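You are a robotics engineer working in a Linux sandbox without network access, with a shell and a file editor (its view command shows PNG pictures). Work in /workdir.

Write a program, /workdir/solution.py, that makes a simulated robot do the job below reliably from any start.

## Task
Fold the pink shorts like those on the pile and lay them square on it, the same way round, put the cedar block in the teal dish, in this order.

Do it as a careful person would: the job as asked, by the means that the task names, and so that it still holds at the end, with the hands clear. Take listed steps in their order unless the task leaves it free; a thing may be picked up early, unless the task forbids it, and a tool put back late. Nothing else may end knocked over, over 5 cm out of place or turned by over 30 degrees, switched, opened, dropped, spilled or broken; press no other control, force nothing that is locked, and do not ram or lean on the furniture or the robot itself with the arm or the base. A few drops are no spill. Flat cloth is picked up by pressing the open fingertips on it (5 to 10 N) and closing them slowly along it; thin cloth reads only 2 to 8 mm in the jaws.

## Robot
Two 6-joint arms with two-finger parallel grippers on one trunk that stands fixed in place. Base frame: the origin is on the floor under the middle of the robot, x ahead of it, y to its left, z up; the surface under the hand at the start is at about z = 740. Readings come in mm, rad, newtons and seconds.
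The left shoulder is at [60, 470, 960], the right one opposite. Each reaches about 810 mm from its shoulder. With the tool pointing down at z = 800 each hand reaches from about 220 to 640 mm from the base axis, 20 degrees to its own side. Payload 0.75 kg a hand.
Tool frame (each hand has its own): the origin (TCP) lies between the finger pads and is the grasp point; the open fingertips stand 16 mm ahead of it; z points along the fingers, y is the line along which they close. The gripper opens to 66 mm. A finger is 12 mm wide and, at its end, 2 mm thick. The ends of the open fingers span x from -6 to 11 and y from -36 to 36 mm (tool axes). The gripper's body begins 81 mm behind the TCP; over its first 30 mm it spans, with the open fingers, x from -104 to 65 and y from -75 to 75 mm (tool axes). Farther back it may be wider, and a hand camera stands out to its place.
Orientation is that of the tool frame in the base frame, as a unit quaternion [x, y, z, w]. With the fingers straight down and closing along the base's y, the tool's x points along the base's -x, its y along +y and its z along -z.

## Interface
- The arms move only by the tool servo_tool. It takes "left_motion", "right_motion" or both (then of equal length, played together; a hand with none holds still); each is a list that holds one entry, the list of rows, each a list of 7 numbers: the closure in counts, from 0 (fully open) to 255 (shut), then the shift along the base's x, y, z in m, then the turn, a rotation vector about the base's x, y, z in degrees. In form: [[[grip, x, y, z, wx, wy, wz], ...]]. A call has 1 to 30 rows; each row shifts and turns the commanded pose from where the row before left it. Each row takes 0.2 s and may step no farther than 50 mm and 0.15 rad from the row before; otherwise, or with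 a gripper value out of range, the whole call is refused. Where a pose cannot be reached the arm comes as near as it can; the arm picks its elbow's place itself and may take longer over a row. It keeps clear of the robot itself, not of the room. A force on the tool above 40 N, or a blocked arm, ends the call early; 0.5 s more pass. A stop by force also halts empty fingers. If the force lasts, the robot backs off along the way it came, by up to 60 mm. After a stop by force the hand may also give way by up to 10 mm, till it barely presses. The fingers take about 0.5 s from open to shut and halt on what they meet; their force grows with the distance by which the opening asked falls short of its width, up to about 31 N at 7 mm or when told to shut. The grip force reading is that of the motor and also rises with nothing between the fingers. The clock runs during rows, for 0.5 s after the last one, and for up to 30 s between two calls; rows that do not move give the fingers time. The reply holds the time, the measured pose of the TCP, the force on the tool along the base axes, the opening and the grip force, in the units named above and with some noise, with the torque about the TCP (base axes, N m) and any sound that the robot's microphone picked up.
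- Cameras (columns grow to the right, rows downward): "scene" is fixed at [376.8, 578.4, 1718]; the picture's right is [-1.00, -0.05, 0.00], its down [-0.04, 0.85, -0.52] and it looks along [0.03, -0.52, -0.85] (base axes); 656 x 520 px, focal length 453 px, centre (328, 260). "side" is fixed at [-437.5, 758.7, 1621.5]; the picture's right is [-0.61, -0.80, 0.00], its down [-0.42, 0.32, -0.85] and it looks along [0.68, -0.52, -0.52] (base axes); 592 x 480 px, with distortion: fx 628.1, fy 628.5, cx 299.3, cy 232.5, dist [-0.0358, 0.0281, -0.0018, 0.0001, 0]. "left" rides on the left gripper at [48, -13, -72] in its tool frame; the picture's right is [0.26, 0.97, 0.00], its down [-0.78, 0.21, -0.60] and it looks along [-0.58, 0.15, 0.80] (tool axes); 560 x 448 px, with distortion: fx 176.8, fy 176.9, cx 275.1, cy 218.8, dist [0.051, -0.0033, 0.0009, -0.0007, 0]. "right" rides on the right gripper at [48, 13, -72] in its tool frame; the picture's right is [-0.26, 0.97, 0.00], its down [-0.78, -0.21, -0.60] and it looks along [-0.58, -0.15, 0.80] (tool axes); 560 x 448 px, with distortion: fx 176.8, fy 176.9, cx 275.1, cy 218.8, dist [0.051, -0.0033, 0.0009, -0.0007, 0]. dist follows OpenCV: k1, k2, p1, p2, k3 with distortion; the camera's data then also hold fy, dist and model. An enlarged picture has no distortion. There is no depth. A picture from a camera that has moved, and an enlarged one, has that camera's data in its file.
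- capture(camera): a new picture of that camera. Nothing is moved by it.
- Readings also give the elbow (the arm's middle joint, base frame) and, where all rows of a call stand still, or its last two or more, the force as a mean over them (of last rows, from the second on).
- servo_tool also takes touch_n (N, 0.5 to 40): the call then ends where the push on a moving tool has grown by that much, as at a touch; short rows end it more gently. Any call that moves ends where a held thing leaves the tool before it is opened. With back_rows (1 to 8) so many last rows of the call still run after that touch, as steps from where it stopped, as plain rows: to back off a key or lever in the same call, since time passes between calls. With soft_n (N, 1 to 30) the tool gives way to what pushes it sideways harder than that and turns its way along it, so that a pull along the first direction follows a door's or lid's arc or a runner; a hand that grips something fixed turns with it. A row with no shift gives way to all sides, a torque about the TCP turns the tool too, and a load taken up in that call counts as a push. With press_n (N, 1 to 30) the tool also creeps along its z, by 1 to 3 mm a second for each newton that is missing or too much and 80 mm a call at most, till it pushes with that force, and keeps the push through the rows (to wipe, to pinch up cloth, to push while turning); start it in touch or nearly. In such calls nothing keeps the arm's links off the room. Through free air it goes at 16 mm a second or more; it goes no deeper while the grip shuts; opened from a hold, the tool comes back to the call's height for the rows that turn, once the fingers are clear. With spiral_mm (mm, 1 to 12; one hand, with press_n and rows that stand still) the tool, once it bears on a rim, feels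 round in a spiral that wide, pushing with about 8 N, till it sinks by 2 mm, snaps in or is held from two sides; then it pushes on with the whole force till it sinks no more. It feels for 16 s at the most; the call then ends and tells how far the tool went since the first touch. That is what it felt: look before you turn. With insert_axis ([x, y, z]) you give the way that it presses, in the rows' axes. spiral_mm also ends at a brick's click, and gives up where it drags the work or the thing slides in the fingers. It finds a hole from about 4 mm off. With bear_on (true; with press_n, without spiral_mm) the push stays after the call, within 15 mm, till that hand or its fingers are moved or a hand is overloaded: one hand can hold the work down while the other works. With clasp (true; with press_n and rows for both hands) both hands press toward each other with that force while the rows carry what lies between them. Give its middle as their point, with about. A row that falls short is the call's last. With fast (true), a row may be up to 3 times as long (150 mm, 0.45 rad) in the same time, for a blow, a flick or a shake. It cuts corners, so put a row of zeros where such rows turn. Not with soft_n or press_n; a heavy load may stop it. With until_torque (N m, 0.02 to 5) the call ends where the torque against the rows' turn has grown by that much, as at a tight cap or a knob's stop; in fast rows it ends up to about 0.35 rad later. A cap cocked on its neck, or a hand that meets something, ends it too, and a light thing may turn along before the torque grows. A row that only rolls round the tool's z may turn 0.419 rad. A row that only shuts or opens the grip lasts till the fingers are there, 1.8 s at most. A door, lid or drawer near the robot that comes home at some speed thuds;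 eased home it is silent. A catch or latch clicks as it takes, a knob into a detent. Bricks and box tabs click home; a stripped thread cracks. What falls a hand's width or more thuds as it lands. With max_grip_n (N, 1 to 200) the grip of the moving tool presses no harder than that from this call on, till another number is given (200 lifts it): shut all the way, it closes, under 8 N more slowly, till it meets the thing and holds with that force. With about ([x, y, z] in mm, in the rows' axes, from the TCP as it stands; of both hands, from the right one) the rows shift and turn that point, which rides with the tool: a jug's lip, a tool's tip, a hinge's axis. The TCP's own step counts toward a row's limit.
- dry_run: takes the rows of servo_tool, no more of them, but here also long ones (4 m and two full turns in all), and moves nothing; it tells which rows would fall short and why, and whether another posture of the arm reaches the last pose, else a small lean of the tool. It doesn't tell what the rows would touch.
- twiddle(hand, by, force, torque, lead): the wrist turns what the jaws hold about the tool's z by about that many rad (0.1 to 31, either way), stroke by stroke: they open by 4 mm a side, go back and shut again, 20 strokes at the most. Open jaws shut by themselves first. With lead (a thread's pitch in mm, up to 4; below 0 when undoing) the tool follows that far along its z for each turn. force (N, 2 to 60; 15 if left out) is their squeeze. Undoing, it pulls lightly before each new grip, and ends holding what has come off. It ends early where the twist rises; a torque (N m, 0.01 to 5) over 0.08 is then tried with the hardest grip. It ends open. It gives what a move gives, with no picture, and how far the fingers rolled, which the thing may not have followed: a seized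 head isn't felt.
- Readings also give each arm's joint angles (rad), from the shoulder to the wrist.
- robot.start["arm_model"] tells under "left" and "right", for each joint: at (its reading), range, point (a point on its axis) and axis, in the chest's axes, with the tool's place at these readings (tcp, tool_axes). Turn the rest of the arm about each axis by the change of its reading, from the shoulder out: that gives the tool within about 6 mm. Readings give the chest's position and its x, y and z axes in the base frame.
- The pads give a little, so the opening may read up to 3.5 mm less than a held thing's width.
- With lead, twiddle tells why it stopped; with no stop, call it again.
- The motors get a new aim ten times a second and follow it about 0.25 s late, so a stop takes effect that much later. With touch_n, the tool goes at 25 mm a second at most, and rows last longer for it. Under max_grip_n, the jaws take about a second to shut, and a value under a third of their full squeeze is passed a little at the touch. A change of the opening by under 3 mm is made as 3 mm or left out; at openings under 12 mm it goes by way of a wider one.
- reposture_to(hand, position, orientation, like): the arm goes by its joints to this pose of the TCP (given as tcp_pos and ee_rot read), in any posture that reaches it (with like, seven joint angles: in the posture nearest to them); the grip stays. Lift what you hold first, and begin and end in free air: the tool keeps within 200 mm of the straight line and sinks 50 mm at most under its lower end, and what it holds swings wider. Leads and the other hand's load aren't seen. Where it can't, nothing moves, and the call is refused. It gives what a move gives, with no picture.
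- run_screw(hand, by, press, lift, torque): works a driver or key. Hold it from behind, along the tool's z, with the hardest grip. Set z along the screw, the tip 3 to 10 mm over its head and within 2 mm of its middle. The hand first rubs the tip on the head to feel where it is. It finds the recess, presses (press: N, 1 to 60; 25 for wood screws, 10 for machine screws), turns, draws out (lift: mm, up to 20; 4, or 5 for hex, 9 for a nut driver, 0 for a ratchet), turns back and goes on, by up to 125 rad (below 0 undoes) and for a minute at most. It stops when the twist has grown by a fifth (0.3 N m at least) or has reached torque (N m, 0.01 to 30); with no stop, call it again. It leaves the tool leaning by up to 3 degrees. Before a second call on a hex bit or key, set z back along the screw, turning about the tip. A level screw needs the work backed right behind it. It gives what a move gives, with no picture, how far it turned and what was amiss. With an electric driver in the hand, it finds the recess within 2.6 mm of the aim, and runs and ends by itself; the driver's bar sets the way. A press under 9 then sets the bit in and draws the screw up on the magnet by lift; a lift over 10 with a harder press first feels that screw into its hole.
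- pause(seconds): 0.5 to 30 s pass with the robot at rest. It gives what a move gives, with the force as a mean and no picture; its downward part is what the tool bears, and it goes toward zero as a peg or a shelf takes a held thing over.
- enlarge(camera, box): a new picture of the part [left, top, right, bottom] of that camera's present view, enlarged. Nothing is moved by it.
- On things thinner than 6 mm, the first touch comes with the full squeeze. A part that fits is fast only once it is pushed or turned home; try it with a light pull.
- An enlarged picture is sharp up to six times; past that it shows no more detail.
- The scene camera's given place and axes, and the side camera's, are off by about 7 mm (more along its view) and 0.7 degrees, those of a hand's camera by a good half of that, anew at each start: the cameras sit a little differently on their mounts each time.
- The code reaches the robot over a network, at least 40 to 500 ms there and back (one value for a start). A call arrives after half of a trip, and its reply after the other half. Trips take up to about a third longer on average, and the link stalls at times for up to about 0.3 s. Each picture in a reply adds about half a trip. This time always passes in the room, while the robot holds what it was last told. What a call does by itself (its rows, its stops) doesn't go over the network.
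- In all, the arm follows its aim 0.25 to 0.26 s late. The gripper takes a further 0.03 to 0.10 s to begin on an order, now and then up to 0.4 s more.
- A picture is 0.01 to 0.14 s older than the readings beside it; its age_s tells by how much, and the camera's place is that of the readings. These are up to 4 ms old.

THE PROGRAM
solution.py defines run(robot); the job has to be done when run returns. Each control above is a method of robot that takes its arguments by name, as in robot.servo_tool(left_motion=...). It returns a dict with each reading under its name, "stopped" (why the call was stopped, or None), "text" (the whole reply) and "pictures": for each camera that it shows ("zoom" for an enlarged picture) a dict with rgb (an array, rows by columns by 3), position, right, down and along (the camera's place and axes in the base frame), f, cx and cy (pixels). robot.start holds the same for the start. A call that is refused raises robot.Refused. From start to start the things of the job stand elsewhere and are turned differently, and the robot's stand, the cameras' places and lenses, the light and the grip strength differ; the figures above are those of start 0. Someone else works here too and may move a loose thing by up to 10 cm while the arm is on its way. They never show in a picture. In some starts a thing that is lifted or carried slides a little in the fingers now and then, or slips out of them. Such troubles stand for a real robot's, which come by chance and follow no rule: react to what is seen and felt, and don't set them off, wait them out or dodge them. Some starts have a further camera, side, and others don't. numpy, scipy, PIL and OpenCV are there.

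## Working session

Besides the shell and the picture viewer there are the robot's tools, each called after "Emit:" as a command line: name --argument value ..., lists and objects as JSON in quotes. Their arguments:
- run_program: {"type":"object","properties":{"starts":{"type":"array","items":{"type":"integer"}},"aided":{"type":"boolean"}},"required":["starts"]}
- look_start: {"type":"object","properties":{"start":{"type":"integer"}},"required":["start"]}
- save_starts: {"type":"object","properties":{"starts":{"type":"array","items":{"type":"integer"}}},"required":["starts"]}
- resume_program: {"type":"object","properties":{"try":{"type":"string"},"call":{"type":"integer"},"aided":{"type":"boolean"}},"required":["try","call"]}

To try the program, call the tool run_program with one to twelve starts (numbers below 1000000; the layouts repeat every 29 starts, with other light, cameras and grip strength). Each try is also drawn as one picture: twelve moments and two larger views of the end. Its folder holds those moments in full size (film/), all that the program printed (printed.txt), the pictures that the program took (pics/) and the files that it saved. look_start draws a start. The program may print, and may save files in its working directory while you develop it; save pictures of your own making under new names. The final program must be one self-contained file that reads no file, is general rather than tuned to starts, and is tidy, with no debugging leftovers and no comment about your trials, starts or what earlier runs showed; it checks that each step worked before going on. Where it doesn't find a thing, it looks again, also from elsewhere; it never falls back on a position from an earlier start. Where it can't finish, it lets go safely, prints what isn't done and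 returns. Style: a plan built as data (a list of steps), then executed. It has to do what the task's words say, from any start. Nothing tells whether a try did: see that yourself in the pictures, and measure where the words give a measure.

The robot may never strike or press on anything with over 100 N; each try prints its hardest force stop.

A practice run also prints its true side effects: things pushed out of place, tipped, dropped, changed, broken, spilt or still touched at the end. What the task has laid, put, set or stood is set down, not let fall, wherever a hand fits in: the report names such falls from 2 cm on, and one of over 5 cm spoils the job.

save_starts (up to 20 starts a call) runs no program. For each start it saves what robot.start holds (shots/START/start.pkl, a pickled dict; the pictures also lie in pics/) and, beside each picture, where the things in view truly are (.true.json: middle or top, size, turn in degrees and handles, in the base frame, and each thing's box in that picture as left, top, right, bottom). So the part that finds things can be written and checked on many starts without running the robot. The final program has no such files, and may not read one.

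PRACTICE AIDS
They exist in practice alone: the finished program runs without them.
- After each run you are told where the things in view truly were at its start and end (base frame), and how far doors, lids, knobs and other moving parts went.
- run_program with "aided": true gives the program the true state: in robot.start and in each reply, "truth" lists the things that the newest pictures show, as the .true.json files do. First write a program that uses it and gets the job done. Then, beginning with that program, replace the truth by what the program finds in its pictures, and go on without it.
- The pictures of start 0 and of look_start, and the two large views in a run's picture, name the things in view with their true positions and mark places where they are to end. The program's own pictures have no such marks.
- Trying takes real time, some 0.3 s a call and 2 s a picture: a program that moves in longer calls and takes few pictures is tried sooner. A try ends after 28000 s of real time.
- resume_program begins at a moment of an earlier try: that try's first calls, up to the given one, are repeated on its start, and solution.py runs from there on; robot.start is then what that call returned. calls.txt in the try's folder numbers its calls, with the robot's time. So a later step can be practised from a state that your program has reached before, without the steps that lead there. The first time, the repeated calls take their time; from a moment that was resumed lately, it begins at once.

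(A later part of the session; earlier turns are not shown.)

Emit:
run_program --starts '[33,3,7,28,37,26,10,19,23,0,5,21]' --aided true

```text
start 33: the program ran to its end; ended at 128 s after 108 calls; force stops 0; side effects: none; picture: runs/021_start33/film.png
truly, at the start (base frame, mm): pink shorts middle [476.0, 90.0, 743.0], its own corners (two of the hem, then the upper outer ends) [[238.0, -227.0, 746.0], [238.0, 407.0, 746.0], [718.0, 289.0, 746.0], [717.0, -105.0, 750.0]], the middle of its top edge [718.0, 90.0, 743.0], 100% lying open; cedar block middle [651.0, -271.0, 751.0], turned -57.0 degrees; teal dish top [627.0, 440.0, 744.0], turned -99.0 degrees; folded blue shorts middle [407.0, -418.0, 764.0], turned -89.0 degrees; folded yellow shorts middle [414.0, -424.0, 748.0], turned -91.0 degrees; teal dish middle [627.0, 440.0, 751.0], turned -99.0 degrees
truly, at the end (base frame, mm): pink shorts middle [454.0, -345.0, 779.0], its own corners (two of the hem, then the upper outer ends) [[453.0, -497.0, 775.0], [466.0, -188.0, 742.0], [579.0, -339.0, 741.0], [588.0, -436.0, 769.0]], the middle of its top edge [560.0, -258.0, 825.0], 37% lying open; cedar block middle [651.0, -271.0, 751.0], turned -57.0 degrees; teal dish top [627.0, 440.0, 744.0], turned -99.0 degrees; folded blue shorts middle [422.0, -428.0, 764.0], turned -84.0 degrees; folded yellow shorts middle [429.0, -427.0, 748.0], turned -87.0 degrees; teal dish middle [627.0, 440.0, 751.0], turned -99.0 degrees

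start 3: the program ran to its end; ended at 170 s after 109 calls; force stops 0; side effects: none; picture: runs/021_start3/film.png
truly, at the start (base frame, mm): pink shorts middle [426.0, 90.0, 743.0], its own corners (two of the hem, then the upper outer ends) [[188.0, -227.0, 746.0], [188.0, 407.0, 746.0], [668.0, 289.0, 746.0], [667.0, -105.0, 750.0]], the middle of its top edge [668.0, 90.0, 743.0], 100% lying open; cedar block middle [638.0, -433.0, 751.0], turned -116.0 degrees; teal dish top [612.0, 424.0, 744.0], turned -82.0 degrees; folded blue shorts middle [359.0, -423.0, 764.0], turned -89.0 degrees; folded yellow shorts middle [365.0, -428.0, 748.0], turned -92.0 degrees; teal dish middle [612.0, 424.0, 751.0], turned -82.0 degrees
truly, at the end (base frame, mm): pink shorts middle [367.0, -389.0, 782.0], its own corners (two of the hem, then the upper outer ends) [[401.0, -542.0, 773.0], [443.0, -544.0, 782.0], [514.0, -470.0, 760.0], [528.0, -454.0, 777.0]], the middle of its top edge [536.0, -277.0, 765.0], 31% lying open; cedar block middle [638.0, -433.0, 751.0], turned -116.0 degrees; teal dish top [612.0, 424.0, 744.0], turned -82.0 degrees; folded blue shorts middle [362.0, -417.0, 764.0], turned -92.0 degrees; folded yellow shorts middle [371.0, -416.0, 748.0], turned -94.0 degrees; teal dish middle [612.0, 424.0, 751.0], turned -82.0 degrees

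start 7: the program ran to its end; ended at 110 s after 84 calls; force stops 1, the hardest at 40 N; side effects: fs pile was pushed out of place; picture: runs/021_start7/film.png
truly, at the start (base frame, mm): pink shorts middle [476.0, 40.0, 743.0], its own corners (two of the hem, then the upper outer ends) [[238.0, -277.0, 746.0], [238.0, 357.0, 746.0], [718.0, 239.0, 746.0], [717.0, -155.0, 750.0]], the middle of its top edge [718.0, 40.0, 743.0], 100% lying open; cedar block middle [646.0, -395.0, 751.0], turned -134.0 degrees; teal dish top [451.0, 439.0, 744.0], turned -82.0 degrees; teal dish middle [451.0, 439.0, 751.0], turned -82.0 degrees; folded blue shorts middle [367.0, -443.0, 764.0], turned -84.0 degrees; folded yellow shorts middle [373.0, -448.0, 748.0], turned -87.0 degrees
truly, at the end (base frame, mm): pink shorts middle [423.0, 122.0, 748.0], its own corners (two of the hem, then the upper outer ends) [[178.0, -27.0, 742.0], [230.0, -22.0, 743.0], [650.0, 73.0, 741.0], [655.0, 62.0, 762.0]], the middle of its top edge [647.0, 255.0, 755.0], 46% lying open; cedar block middle [646.0, -395.0, 751.0], turned -134.0 degrees; teal dish top [451.0, 439.0, 744.0], turned -82.0 degrees; folded blue shorts middle [399.0, -229.0, 764.0], turned -77.0 degrees; folded yellow shorts middle [406.0, -229.0, 748.0], turned -79.0 degrees; teal dish middle [451.0, 439.0, 751.0], turned -82.0 degrees
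Not done: fetch_pile

start 28: the program ran to its end; ended at 133 s after 109 calls; force stops 1, the hardest at 40 N; side effects: none; picture: runs/021_start28/film.png
truly, at the start (base frame, mm): pink shorts middle [426.0, 40.0, 743.0], its own corners (two of the hem, then the upper outer ends) [[188.0, -277.0, 746.0], [188.0, 357.0, 746.0], [668.0, 239.0, 746.0], [667.0, -155.0, 750.0]], the middle of its top edge [668.0, 40.0, 743.0], 100% lying open; cedar block middle [655.0, -400.0, 751.0], turned 0.0 degrees; teal dish top [550.0, 409.0, 744.0], turned -112.0 degrees; folded blue shorts middle [406.0, -473.0, 764.0], turned -90.0 degrees; teal dish middle [550.0, 409.0, 751.0], turned -112.0 degrees
truly, at the end (base frame, mm): pink shorts middle [507.0, -402.0, 774.0], its own corners (two of the hem, then the upper outer ends) [[380.0, -615.0, 741.0], [442.0, -257.0, 741.0], [509.0, -311.0, 741.0], [506.0, -380.0, 773.0]], the middle of its top edge [621.0, -312.0, 751.0], 28% lying open; cedar block middle [686.0, -441.0, 751.0], turned 75.0 degrees; teal dish top [550.0, 409.0, 744.0], turned -112.0 degrees; folded blue shorts middle [375.0, -444.0, 764.0], turned -98.0 degrees; folded yellow shorts middle [382.0, -451.0, 748.0], turned -100.0 degrees
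Not done: the pile is not to be seen

start 37: the program ran to its end; ended at 111 s after 84 calls; force stops 0; side effects: fs pile was pushed out of place; picture: runs/021_start37/film.png
truly, at the start (base frame, mm): pink shorts middle [426.0, -10.0, 743.0], its own corners (two of the hem, then the upper outer ends) [[188.0, -327.0, 746.0], [188.0, 307.0, 746.0], [668.0, 189.0, 746.0], [667.0, -205.0, 750.0]], the middle of its top edge [668.0, -10.0, 743.0], 100% lying open; cedar block middle [614.0, -477.0, 751.0], turned 45.0 degrees; teal dish top [555.0, 341.0, 744.0], turned -103.0 degrees; teal dish middle [555.0, 341.0, 751.0], turned -103.0 degrees
truly, at the end (base frame, mm): pink shorts middle [423.0, 98.0, 746.0], its own corners (two of the hem, then the upper outer ends) [[188.0, -58.0, 762.0], [184.0, -57.0, 741.0], [591.0, 102.0, 742.0], [660.0, 58.0, 757.0]], the middle of its top edge [654.0, 237.0, 744.0], 49% lying open; cedar block middle [614.0, -477.0, 751.0], turned 45.0 degrees; teal dish top [555.0, 341.0, 744.0], turned -103.0 degrees; folded blue shorts middle [397.0, -247.0, 764.0], turned -79.0 degrees; folded yellow shorts middle [403.0, -252.0, 748.0], turned -81.0 degrees; teal dish middle [555.0, 341.0, 751.0], turned -103.0 degrees
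Not done: fetch_pile

start 26: the program ran to its end; ended at 149 s after 121 calls; force stops 0; side effects: fs pile was pushed out of place; fs shorts is still touched; picture: runs/021_start26/film.png
truly, at the start (base frame, mm): pink shorts middle [476.0, -10.0, 743.0], its own corners (two of the hem, then the upper outer ends) [[238.0, -327.0, 746.0], [238.0, 307.0, 746.0], [718.0, 189.0, 746.0], [717.0, -205.0, 750.0]], the middle of its top edge [718.0, -10.0, 743.0], 100% lying open; cedar block middle [635.0, -452.0, 751.0], turned -126.0 degrees; teal dish top [624.0, 378.0, 744.0], turned -103.0 degrees; folded blue shorts middle [413.0, -486.0, 764.0], turned -89.0 degrees
truly, at the end (base frame, mm): pink shorts middle [416.0, 87.0, 746.0], its own corners (two of the hem, then the upper outer ends) [[177.0, -62.0, 749.0], [177.0, -49.0, 723.0], [641.0, 20.0, 742.0], [639.0, 17.0, 770.0]], the middle of its top edge [654.0, 206.0, 753.0], 48% lying open; cedar block middle [635.0, -452.0, 751.0], turned -126.0 degrees; teal dish top [624.0, 378.0, 744.0], turned -103.0 degrees; folded blue shorts middle [426.0, -225.0, 764.0], turned -79.0 degrees; folded yellow shorts middle [436.0, -268.0, 748.0], turned -83.0 degrees; teal dish middle [624.0, 378.0, 751.0], turned -103.0 degrees
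Not done: empty

start 10: the program ran to its end; ended at 143 s after 115 calls; force stops 0; side effects: none; picture: runs/021_start10/film.png
truly, at the start (base frame, mm): pink shorts middle [476.0, -60.0, 743.0], its own corners (two of the hem, then the upper outer ends) [[238.0, -377.0, 746.0], [238.0, 257.0, 746.0], [718.0, 139.0, 746.0], [717.0, -255.0, 750.0]], the middle of its top edge [718.0, -60.0, 743.0], 100% lying open; cedar block middle [615.0, -551.0, 751.0], turned 141.0 degrees; teal dish top [531.0, 336.0, 744.0], turned -76.0 degrees; folded blue shorts middle [410.0, -549.0, 764.0], turned -85.0 degrees; folded yellow shorts middle [417.0, -554.0, 748.0], turned -88.0 degrees; teal dish middle [531.0, 336.0, 751.0], turned -76.0 degrees
truly, at the end (base frame, mm): pink shorts middle [424.0, -540.0, 782.0], its own corners (two of the hem, then the upper outer ends) [[500.0, -662.0, 773.0], [508.0, -692.0, 786.0], [582.0, -598.0, 748.0], [584.0, -576.0, 792.0]], the middle of its top edge [565.0, -406.0, 773.0], 31% lying open; cedar block middle [617.0, -555.0, 751.0], turned 147.0 degrees; teal dish top [531.0, 336.0, 744.0], turned -76.0 degrees; folded blue shorts middle [424.0, -547.0, 764.0], turned -83.0 degrees; folded yellow shorts middle [432.0, -544.0, 748.0], turned -86.0 degrees; teal dish middle [531.0, 336.0, 751.0], turned -76.0 degrees

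start 19: the program ran to its end; ended at 149 s after 120 calls; force stops 1, the hardest at 40 N; side effects: fs pile was pushed out of place; picture: runs/021_start19/film.png
truly, at the start (base frame, mm): pink shorts middle [476.0, -60.0, 743.0], its own corners (two of the hem, then the upper outer ends) [[238.0, -377.0, 746.0], [238.0, 257.0, 746.0], [718.0, 139.0, 746.0], [717.0, -255.0, 750.0]], the middle of its top edge [718.0, -60.0, 743.0], 100% lying open; cedar block middle [721.0, -427.0, 751.0], turned -169.0 degrees; teal dish top [585.0, 321.0, 744.0], turned -84.0 degrees; folded blue shorts middle [391.0, -545.0, 764.0], turned -83.0 degrees; folded yellow shorts middle [398.0, -550.0, 748.0], turned -86.0 degrees; teal dish middle [585.0, 321.0, 751.0], turned -84.0 degrees
truly, at the end (base frame, mm): pink shorts middle [426.0, 140.0, 749.0], its own corners (two of the hem, then the upper outer ends) [[196.0, -7.0, 755.0], [181.0, -2.0, 738.0], [637.0, 124.0, 741.0], [665.0, 80.0, 749.0]], the middle of its top edge [619.0, 248.0, 741.0], 47% lying open; cedar block middle [721.0, -427.0, 751.0], turned -169.0 degrees; teal dish top [585.0, 321.0, 744.0], turned -84.0 degrees; folded blue shorts middle [403.0, -223.0, 764.0], turned -75.0 degrees; folded yellow shorts middle [410.0, -223.0, 748.0], turned -77.0 degrees; teal dish middle [585.0, 321.0, 751.0], turned -84.0 degrees
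Not done: fetch_pile

start 23: the program ran to its end; ended at 200 s after 116 calls; force stops 0; side effects: none; picture: runs/021_start23/film.png
truly, at the start (base frame, mm): pink shorts middle [426.0, -60.0, 743.0], its own corners (two of the hem, then the upper outer ends) [[188.0, -377.0, 746.0], [188.0, 257.0, 746.0], [668.0, 139.0, 746.0], [667.0, -255.0, 750.0]], the middle of its top edge [668.0, -60.0, 743.0], 100% lying open; cedar block middle [629.0, -427.0, 751.0], turned 170.0 degrees; teal dish top [586.0, 275.0, 744.0], turned -64.0 degrees; folded blue shorts middle [380.0, -547.0, 764.0], turned -93.0 degrees; folded yellow shorts middle [386.0, -553.0, 748.0], turned -96.0 degrees
truly, at the end (base frame, mm): pink shorts middle [414.0, -536.0, 780.0], its own corners (two of the hem, then the upper outer ends) [[413.0, -675.0, 773.0], [465.0, -693.0, 746.0], [560.0, -604.0, 743.0], [579.0, -561.0, 753.0]], the middle of its top edge [564.0, -409.0, 742.0], 31% lying open; cedar block middle [629.0, -427.0, 751.0], turned 170.0 degrees; teal dish top [587.0, 294.0, 744.0], turned -65.0 degrees; folded blue shorts middle [390.0, -539.0, 764.0], turned -90.0 degrees; folded yellow shorts middle [399.0, -538.0, 748.0], turned -93.0 degrees; teal dish middle [587.0, 294.0, 751.0], turned -65.0 degrees

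start 0: the program ran to its end; ended at 217 s after 186 calls; force stops 2, the hardest at 40 N; side effects: none; picture: runs/021_start0/film.png
truly, at the start (base frame, mm): pink shorts middle [426.0, 90.0, 743.0], its own corners (two of the hem, then the upper outer ends) [[188.0, -227.0, 746.0], [188.0, 407.0, 746.0], [668.0, 289.0, 746.0], [667.0, -105.0, 750.0]], the middle of its top edge [668.0, 90.0, 743.0], 100% lying open; cedar block middle [622.0, -364.0, 751.0], turned 84.0 degrees; teal dish top [558.0, 427.0, 744.0], turned -95.0 degrees; folded blue shorts middle [311.0, -415.0, 764.0], turned -91.0 degrees; folded yellow shorts middle [317.0, -420.0, 748.0], turned -94.0 degrees; teal dish middle [558.0, 427.0, 751.0], turned -95.0 degrees
truly, at the end (base frame, mm): pink shorts middle [346.0, -403.0, 782.0], its own corners (two of the hem, then the upper outer ends) [[422.0, -537.0, 773.0], [434.0, -555.0, 783.0], [500.0, -445.0, 757.0], [505.0, -456.0, 779.0]], the middle of its top edge [494.0, -262.0, 787.0], 30% lying open; cedar block middle [622.0, -364.0, 751.0], turned 84.0 degrees; teal dish top [558.0, 427.0, 744.0], turned -95.0 degrees; folded blue shorts middle [348.0, -421.0, 764.0], turned -84.0 degrees; folded yellow shorts middle [357.0, -419.0, 748.0], turned -86.0 degrees; teal dish middle [558.0, 427.0, 751.0], turned -95.0 degrees

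start 5: the program ran to its end; ended at 159 s after 102 calls; force stops 0; side effects: none; picture: runs/021_start5/film.png
truly, at the start (base frame, mm): pink shorts middle [426.0, 90.0, 743.0], its own corners (two of the hem, then the upper outer ends) [[188.0, -227.0, 746.0], [188.0, 407.0, 746.0], [668.0, 289.0, 746.0], [667.0, -105.0, 750.0]], the middle of its top edge [668.0, 90.0, 743.0], 100% lying open; cedar block middle [659.0, -393.0, 751.0], turned -101.0 degrees; teal dish top [521.0, 498.0, 744.0], turned -113.0 degrees; folded blue shorts middle [310.0, -417.0, 764.0], turned -89.0 degrees; folded yellow shorts middle [317.0, -423.0, 748.0], turned -92.0 degrees; teal dish middle [521.0, 498.0, 751.0], turned -113.0 degrees
truly, at the end (base frame, mm): pink shorts middle [356.0, -403.0, 781.0], its own corners (two of the hem, then the upper outer ends) [[440.0, -513.0, 773.0], [456.0, -530.0, 782.0], [519.0, -424.0, 748.0], [527.0, -437.0, 778.0]], the middle of its top edge [493.0, -246.0, 780.0], 31% lying open; cedar block middle [659.0, -393.0, 751.0], turned -101.0 degrees; teal dish top [521.0, 498.0, 744.0], turned -113.0 degrees; folded blue shorts middle [355.0, -422.0, 764.0], turned -80.0 degrees; folded yellow shorts middle [364.0, -419.0, 748.0], turned -82.0 degrees; teal dish middle [521.0, 498.0, 751.0], turned -113.0 degrees

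start 21: the program ran to its end; ended at 166 s after 116 calls; force stops 0; side effects: none; picture: runs/021_start21/film.png
truly, at the start (base frame, mm): pink shorts middle [426.0, 40.0, 743.0], its own corners (two of the hem, then the upper outer ends) [[188.0, -277.0, 746.0], [188.0, 357.0, 746.0], [668.0, 239.0, 746.0], [667.0, -155.0, 750.0]], the middle of its top edge [668.0, 40.0, 743.0], 100% lying open; cedar block middle [719.0, -252.0, 751.0], turned -98.0 degrees; teal dish top [638.0, 364.0, 744.0], turned -117.0 degrees; folded blue shorts middle [342.0, -457.0, 764.0], turned -80.0 degrees; folded yellow shorts middle [349.0, -462.0, 748.0], turned -83.0 degrees; teal dish middle [638.0, 364.0, 751.0], turned -117.0 degrees
truly, at the end (base frame, mm): pink shorts middle [403.0, -438.0, 779.0], its own corners (two of the hem, then the upper outer ends) [[480.0, -563.0, 764.0], [500.0, -574.0, 771.0], [535.0, -501.0, 741.0], [558.0, -481.0, 773.0]], the middle of its top edge [542.0, -306.0, 744.0], 30% lying open; cedar block middle [719.0, -252.0, 751.0], turned -98.0 degrees; teal dish top [638.0, 364.0, 744.0], turned -117.0 degrees; folded blue shorts middle [370.0, -453.0, 764.0], turned -77.0 degrees; folded yellow shorts middle [379.0, -445.0, 748.0], turned -79.0 degrees; teal dish middle [638.0, 364.0, 751.0], turned -117.0 degrees
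```

```bash
cd /workdir; python3 dev/sum.py 021 'w!rn' | cut -c1-900; python3 dev/mv.py pack 4 400 021 end
```

```text
0  gaps [34.  29.5]; <29 press:397  row 4 (right hand): the force on the tool passed its limit at 40 N (tright hand , : row > | 31:l0.0r0.0  retreat [18 -2];  gaps [22.  35.5]; | 67:l0.0r4.6 68:l0.0r2.1  retreat [ 2 28]; <77 spread_legs:568 right hand , : row 2 (row 2: joint 2 at its end (1 is at the shoulder); short by 17.0 mm > <78 spread_legs:569  row 3 (right hand): the force on the tool passed its limit at 40 N (t>  gaps [43. 67.]; | 103:l6.6r6.3 104:l4.8r6.2  retreat [20 44]; 111:l4.8r5.0  shove [ 304.7 -411.8   -1.7] way [ 57.6 101.6   6.4] u -60; 126:r0.0  shove [ 337.9 -315.7   11.7] way [ 82.1 107.1  -0.7] u -100; | 153:l11.1r6.9 154:l9.9r6.7 <164 cross_fold:722 left hand , : row 1 (row 1: the arm would meet the robot's body; short by 16.0 mm and 0.0> RES [[202,-279,1],[211,-300,11],[289,-195,-14],[292,-208,7],[299,-14,16]] 41.0 pile [371,-220] 25.0  shove [ 365.6 -214.5   24.7
3  gaps [32.5 29.5]; | 32:l5.3r3.7  retreat [36 42]; 40:l4.6r3.7  shove [ 3.512e+02 -4.176e+02 -2.000e-01] way [ 34.4 101.1   5.6] u -36; 55:r0.7  shove [ 382.9 -321.4    3.3] way [ 37.1 105.9   7.7] u -44; <82 cross_fold:699  row 2 (right hand): the held thing left the tool> | 83:l7.1r6.4 91:l6.2r6.0 RES [[182,-281,1],[223,-283,10],[293,-206,-12],[306,-190,5],[308,-13,-8]] 33.0 pile [415,-237] 14.0  shove [ 407.8 -234.6   13.1] way [ -56.5 -183.   -13.3] u 100; 102:r0.0
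5  gaps [32.5 28. ]; | 32:l4.9r6.8 33:l4.6r4.2  retreat [28 36];  shove [ 300.3 -413.6    0.8] way [119.7 180.7  10.2] u -62; 55:r0.0 | 76:l9.9r8.7 77:l8.7r7.6 80:l8.7r6.5 <87 cross_fold:722 left hand , : row 1 (row 1: the arm would meet the robot's body; short by 4.0 mm and 0.01> RES [[209,-260,1],[221,-280,11],[300,-185,-24],[306,-200,5],[306,-6,8]] 42.0 pile [377,-255] 19.0  shove [ 366.1 -251.4   20.6] way [ -65.8 -162.2  -19.8] u 100; 95:r0.0
7  gaps [31.  29.5]; <30 press:400 left hand , : row 3 (row 3: joint 2 at its end (1 is at the shoulder); short by 5.0 mm an> | 32:l4.5r3.6  retreat [18 30];  shove [ 370.4 -444.9    4.8] way [ 24.8 122.4   3.1] u -39; 55:r0.0 <56 shove:645  row 8 (right hand): the force on the tool passed its limit at 40 N (t>  shove [ 377.9 -372.4    7.1] way [ 42.1 172.4   3.9] u -57;  shove [ 403.9 -231.4   12.3] way [16.1 31.4 -1.3] u -100;  shove [ 403.9 -231.1   12.4] way [16.1 31.1 -1.4] u -100; PRINT Not done: fetch_pile
10  gaps [31.  29.5]; | 32:l6.3r3.9  retreat [38 36];  shove [ 408.  -549.1    4.6] way [  6.  174.5   3.2] u -14; 55:r0.0  shove [ 418.4 -382.3    5.7] way [  1.6 182.3   5.3] u -11; | 82:l10.5r7.5 83:l6.6r6.9 90:l5.4r6.3 RES [[201,-281,1],[205,-312,14],[292,-228,-18],[294,-204,21],[295,-33,2]] 45.0 pile [426,-210] 9.0  shove [ 422.4 -209.6    8.9] way [  -7.2 -169.8   -2.1] u 36; 101:r0.0  shove [ 429.5 -380.9    9.4] way [ -21.6 -168.1   -4.8] u 57;
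19  gaps [29.5 29.5]; | 32:l6.6r3.8  retreat [ 6 38]; <42 spread_legs:568 right hand , : row 1 (row 1: the arm would meet the other arm; short by 5.0 mm and 0.0 ra>  gaps [44.5 37. ]; <66 press:400 left hand , : row 3 (row 3: joint 2 at its end (1 is at the shoulder); short by 8.0 mm an> | 68:l4.0r4.6  retreat [30 32];  shove [ 394.6 -549.2    6.6] way [ 12.7 174.6   2.2] u -28; 91:r0.0 <92 shove:645  row 9 (right hand): the force on the tool passed its limit at 40 N (t>  shove [ 395.6 -485.2    7. ] way [ 12.2 142.6   2. ] u -30;  shove [ 397.  -372.1   11.8] way [ 23.  172.1  -0.8] u -59;  shove [ 405.6 -228.8   14.5] way [14.4 28.8 -3.5] u -100; PRINT Not done: fetch_pile
21  gaps [31.  29.5]; | 32:l4.7r4.2  retreat [20 30];  shove [ 339.4 -454.1   10.2] way [ 40.3 121.2   0.4] u -88; 55:r0.0  shove [ 359.8 -352.1    8.6] way [ 60.2 140.4   2.4] u -98; <82 cross_fold:699  row 2 (left hand): the held thing left the tool> | 83:l6.8r10.4 84:l3.1r6.8 RES [[220,-289,-7],[236,-304,1],[276,-242,-31],[314,-228,2],[340,-57,-29]] 46.0 pile [399,-232] 16.0  shove [ 397.8 -227.5   16.9] way [ -29.2 -113.3   -3.4] u 100; 102:r0.0  shove [ 386.1 -333.9   16.1] way [ -46.7 -120.3   -6. ] u 100;
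23  gaps [32.5 29.5]; | 32:l4.4r3.6  retreat [26 30];  shove [ 370.8 -542.5   -4.6] way [ 24.6 143.6   7.8] u 1; 55:r0.0  shove [ 400.4 -405.7    1.8] way [ 19.6 150.4   9.2] u -9; 82:r14.8 <82 cross_fold:699  row 2 (left hand): the held thing left the tool> | 83:l6.1r4.9 RES [[161,-291,1],[214,-311,-23],[304,-221,-29],[326,-178,-20],[311,-26,-30]] 42.0 pile [427,-269] 11.0  shove [ 420.6 -268.6   10.1] way [ -24.9 -137.    -7.4] u 77; 102:r0.0  shove [ 409.5 -402.8    4. ] way [ -38.6 -139.7   -8.7] u 76;
26  gaps [28.  29.5]; | 32:l7.6r4.4 33:l6.4r4.1  retreat [ 0 56]; <43 spread_legs:569 right hand , : row 1 (row 1: the arm would meet the other arm; short by 17.0 mm and 0.017>  gaps [-18.5 -18.5]; | 68:l4.3r6.8  retreat [38 52]; 78:l4.0r6.0  shove [ 412.7 -485.8    0.6] way [  3.7 136.1   5.2] u 6; 91:r0.0  shove [ 417.  -353.4    5.7] way [  3.  139.7   5.3] u -8; | 119:l0.0r2.5 PRINT Not done: empty
28  gaps [31. 31.]; | 32:l6.2r3.1  retreat [68 22]; 40:l5.5r3.1  shove [ 398.9 -471.    -1.4] way [ 21.1 171.5  12.4] u 3; 55:r0.0 | 75:l4.7r4.7 <80 cross_fold:716 left hand , : row 9 (row 9: joint 6 at its end (1 is at the shoulder); short by 19.0 mm a> <83 cross_fold:718 left hand , : row 1 (row 1: joint 6 at its end (1 is at the shoulder); short by 17.0 mm a> <88 cross_fold:724  row 2 (left hand): the force on the tool passed its limit at 40 N (th> RES [[219,-342,-31],[184,54,-31],[243,-10,-29],[260,-76,1],[364,-7,-22]] 76.0 pile [428,-313] 9.0  shove [ 421.1 -311.7    7.9] way [ -22.2 -159.3   -9.3] u 62; 94:r0.0  shove [ 550.4 -393.3   59.6] way [-151.5  -77.7  -61.1] u -100; PRINT Not done: the pile is not to be seen
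33  gaps [31.  29.5]; | 32:l5.5r4.1  retreat [38 30]; 40:l4.8r3.9  shove [ 402.7 -410.6    0.8] way [ 17.3 187.1  10.2] u -5; 55:r0.0 | 75:l6.4r8.5 76:l5.3r7.6 80:l5.1r2.8 RES [[163,-231,3],[216,82,-31],[302,-87,-31],[302,-184,-4],[293,-7,56]] 56.0 pile [428,-232] 10.0  shove [ 423.6 -229.8    9.7] way [ -20.9 -180.8   -8.9] u 60; 94:r0.0  shove [ 431.7 -384.3    6.8] way [-29.  -26.3  -6. ] u 100;
37  gaps [29.5 31. ]; | 32:l5.0r5.4  retreat [30 40];  shove [ 332.4 -502.1   -5.3] way [ 43.8 139.8   8.2] u -18; 55:r0.0  shove [ 373.8 -377.4    2.8] way [ 46.2 154.8   8.2] u -43;  shove [ 398.2 -248.    11.2] way [21.8 25.5 -0.2] u -100;  shove [ 398.2 -247.9   11.2] way [21.8 25.4 -0.2] u -100; PRINT Not done: fetch_pile
```

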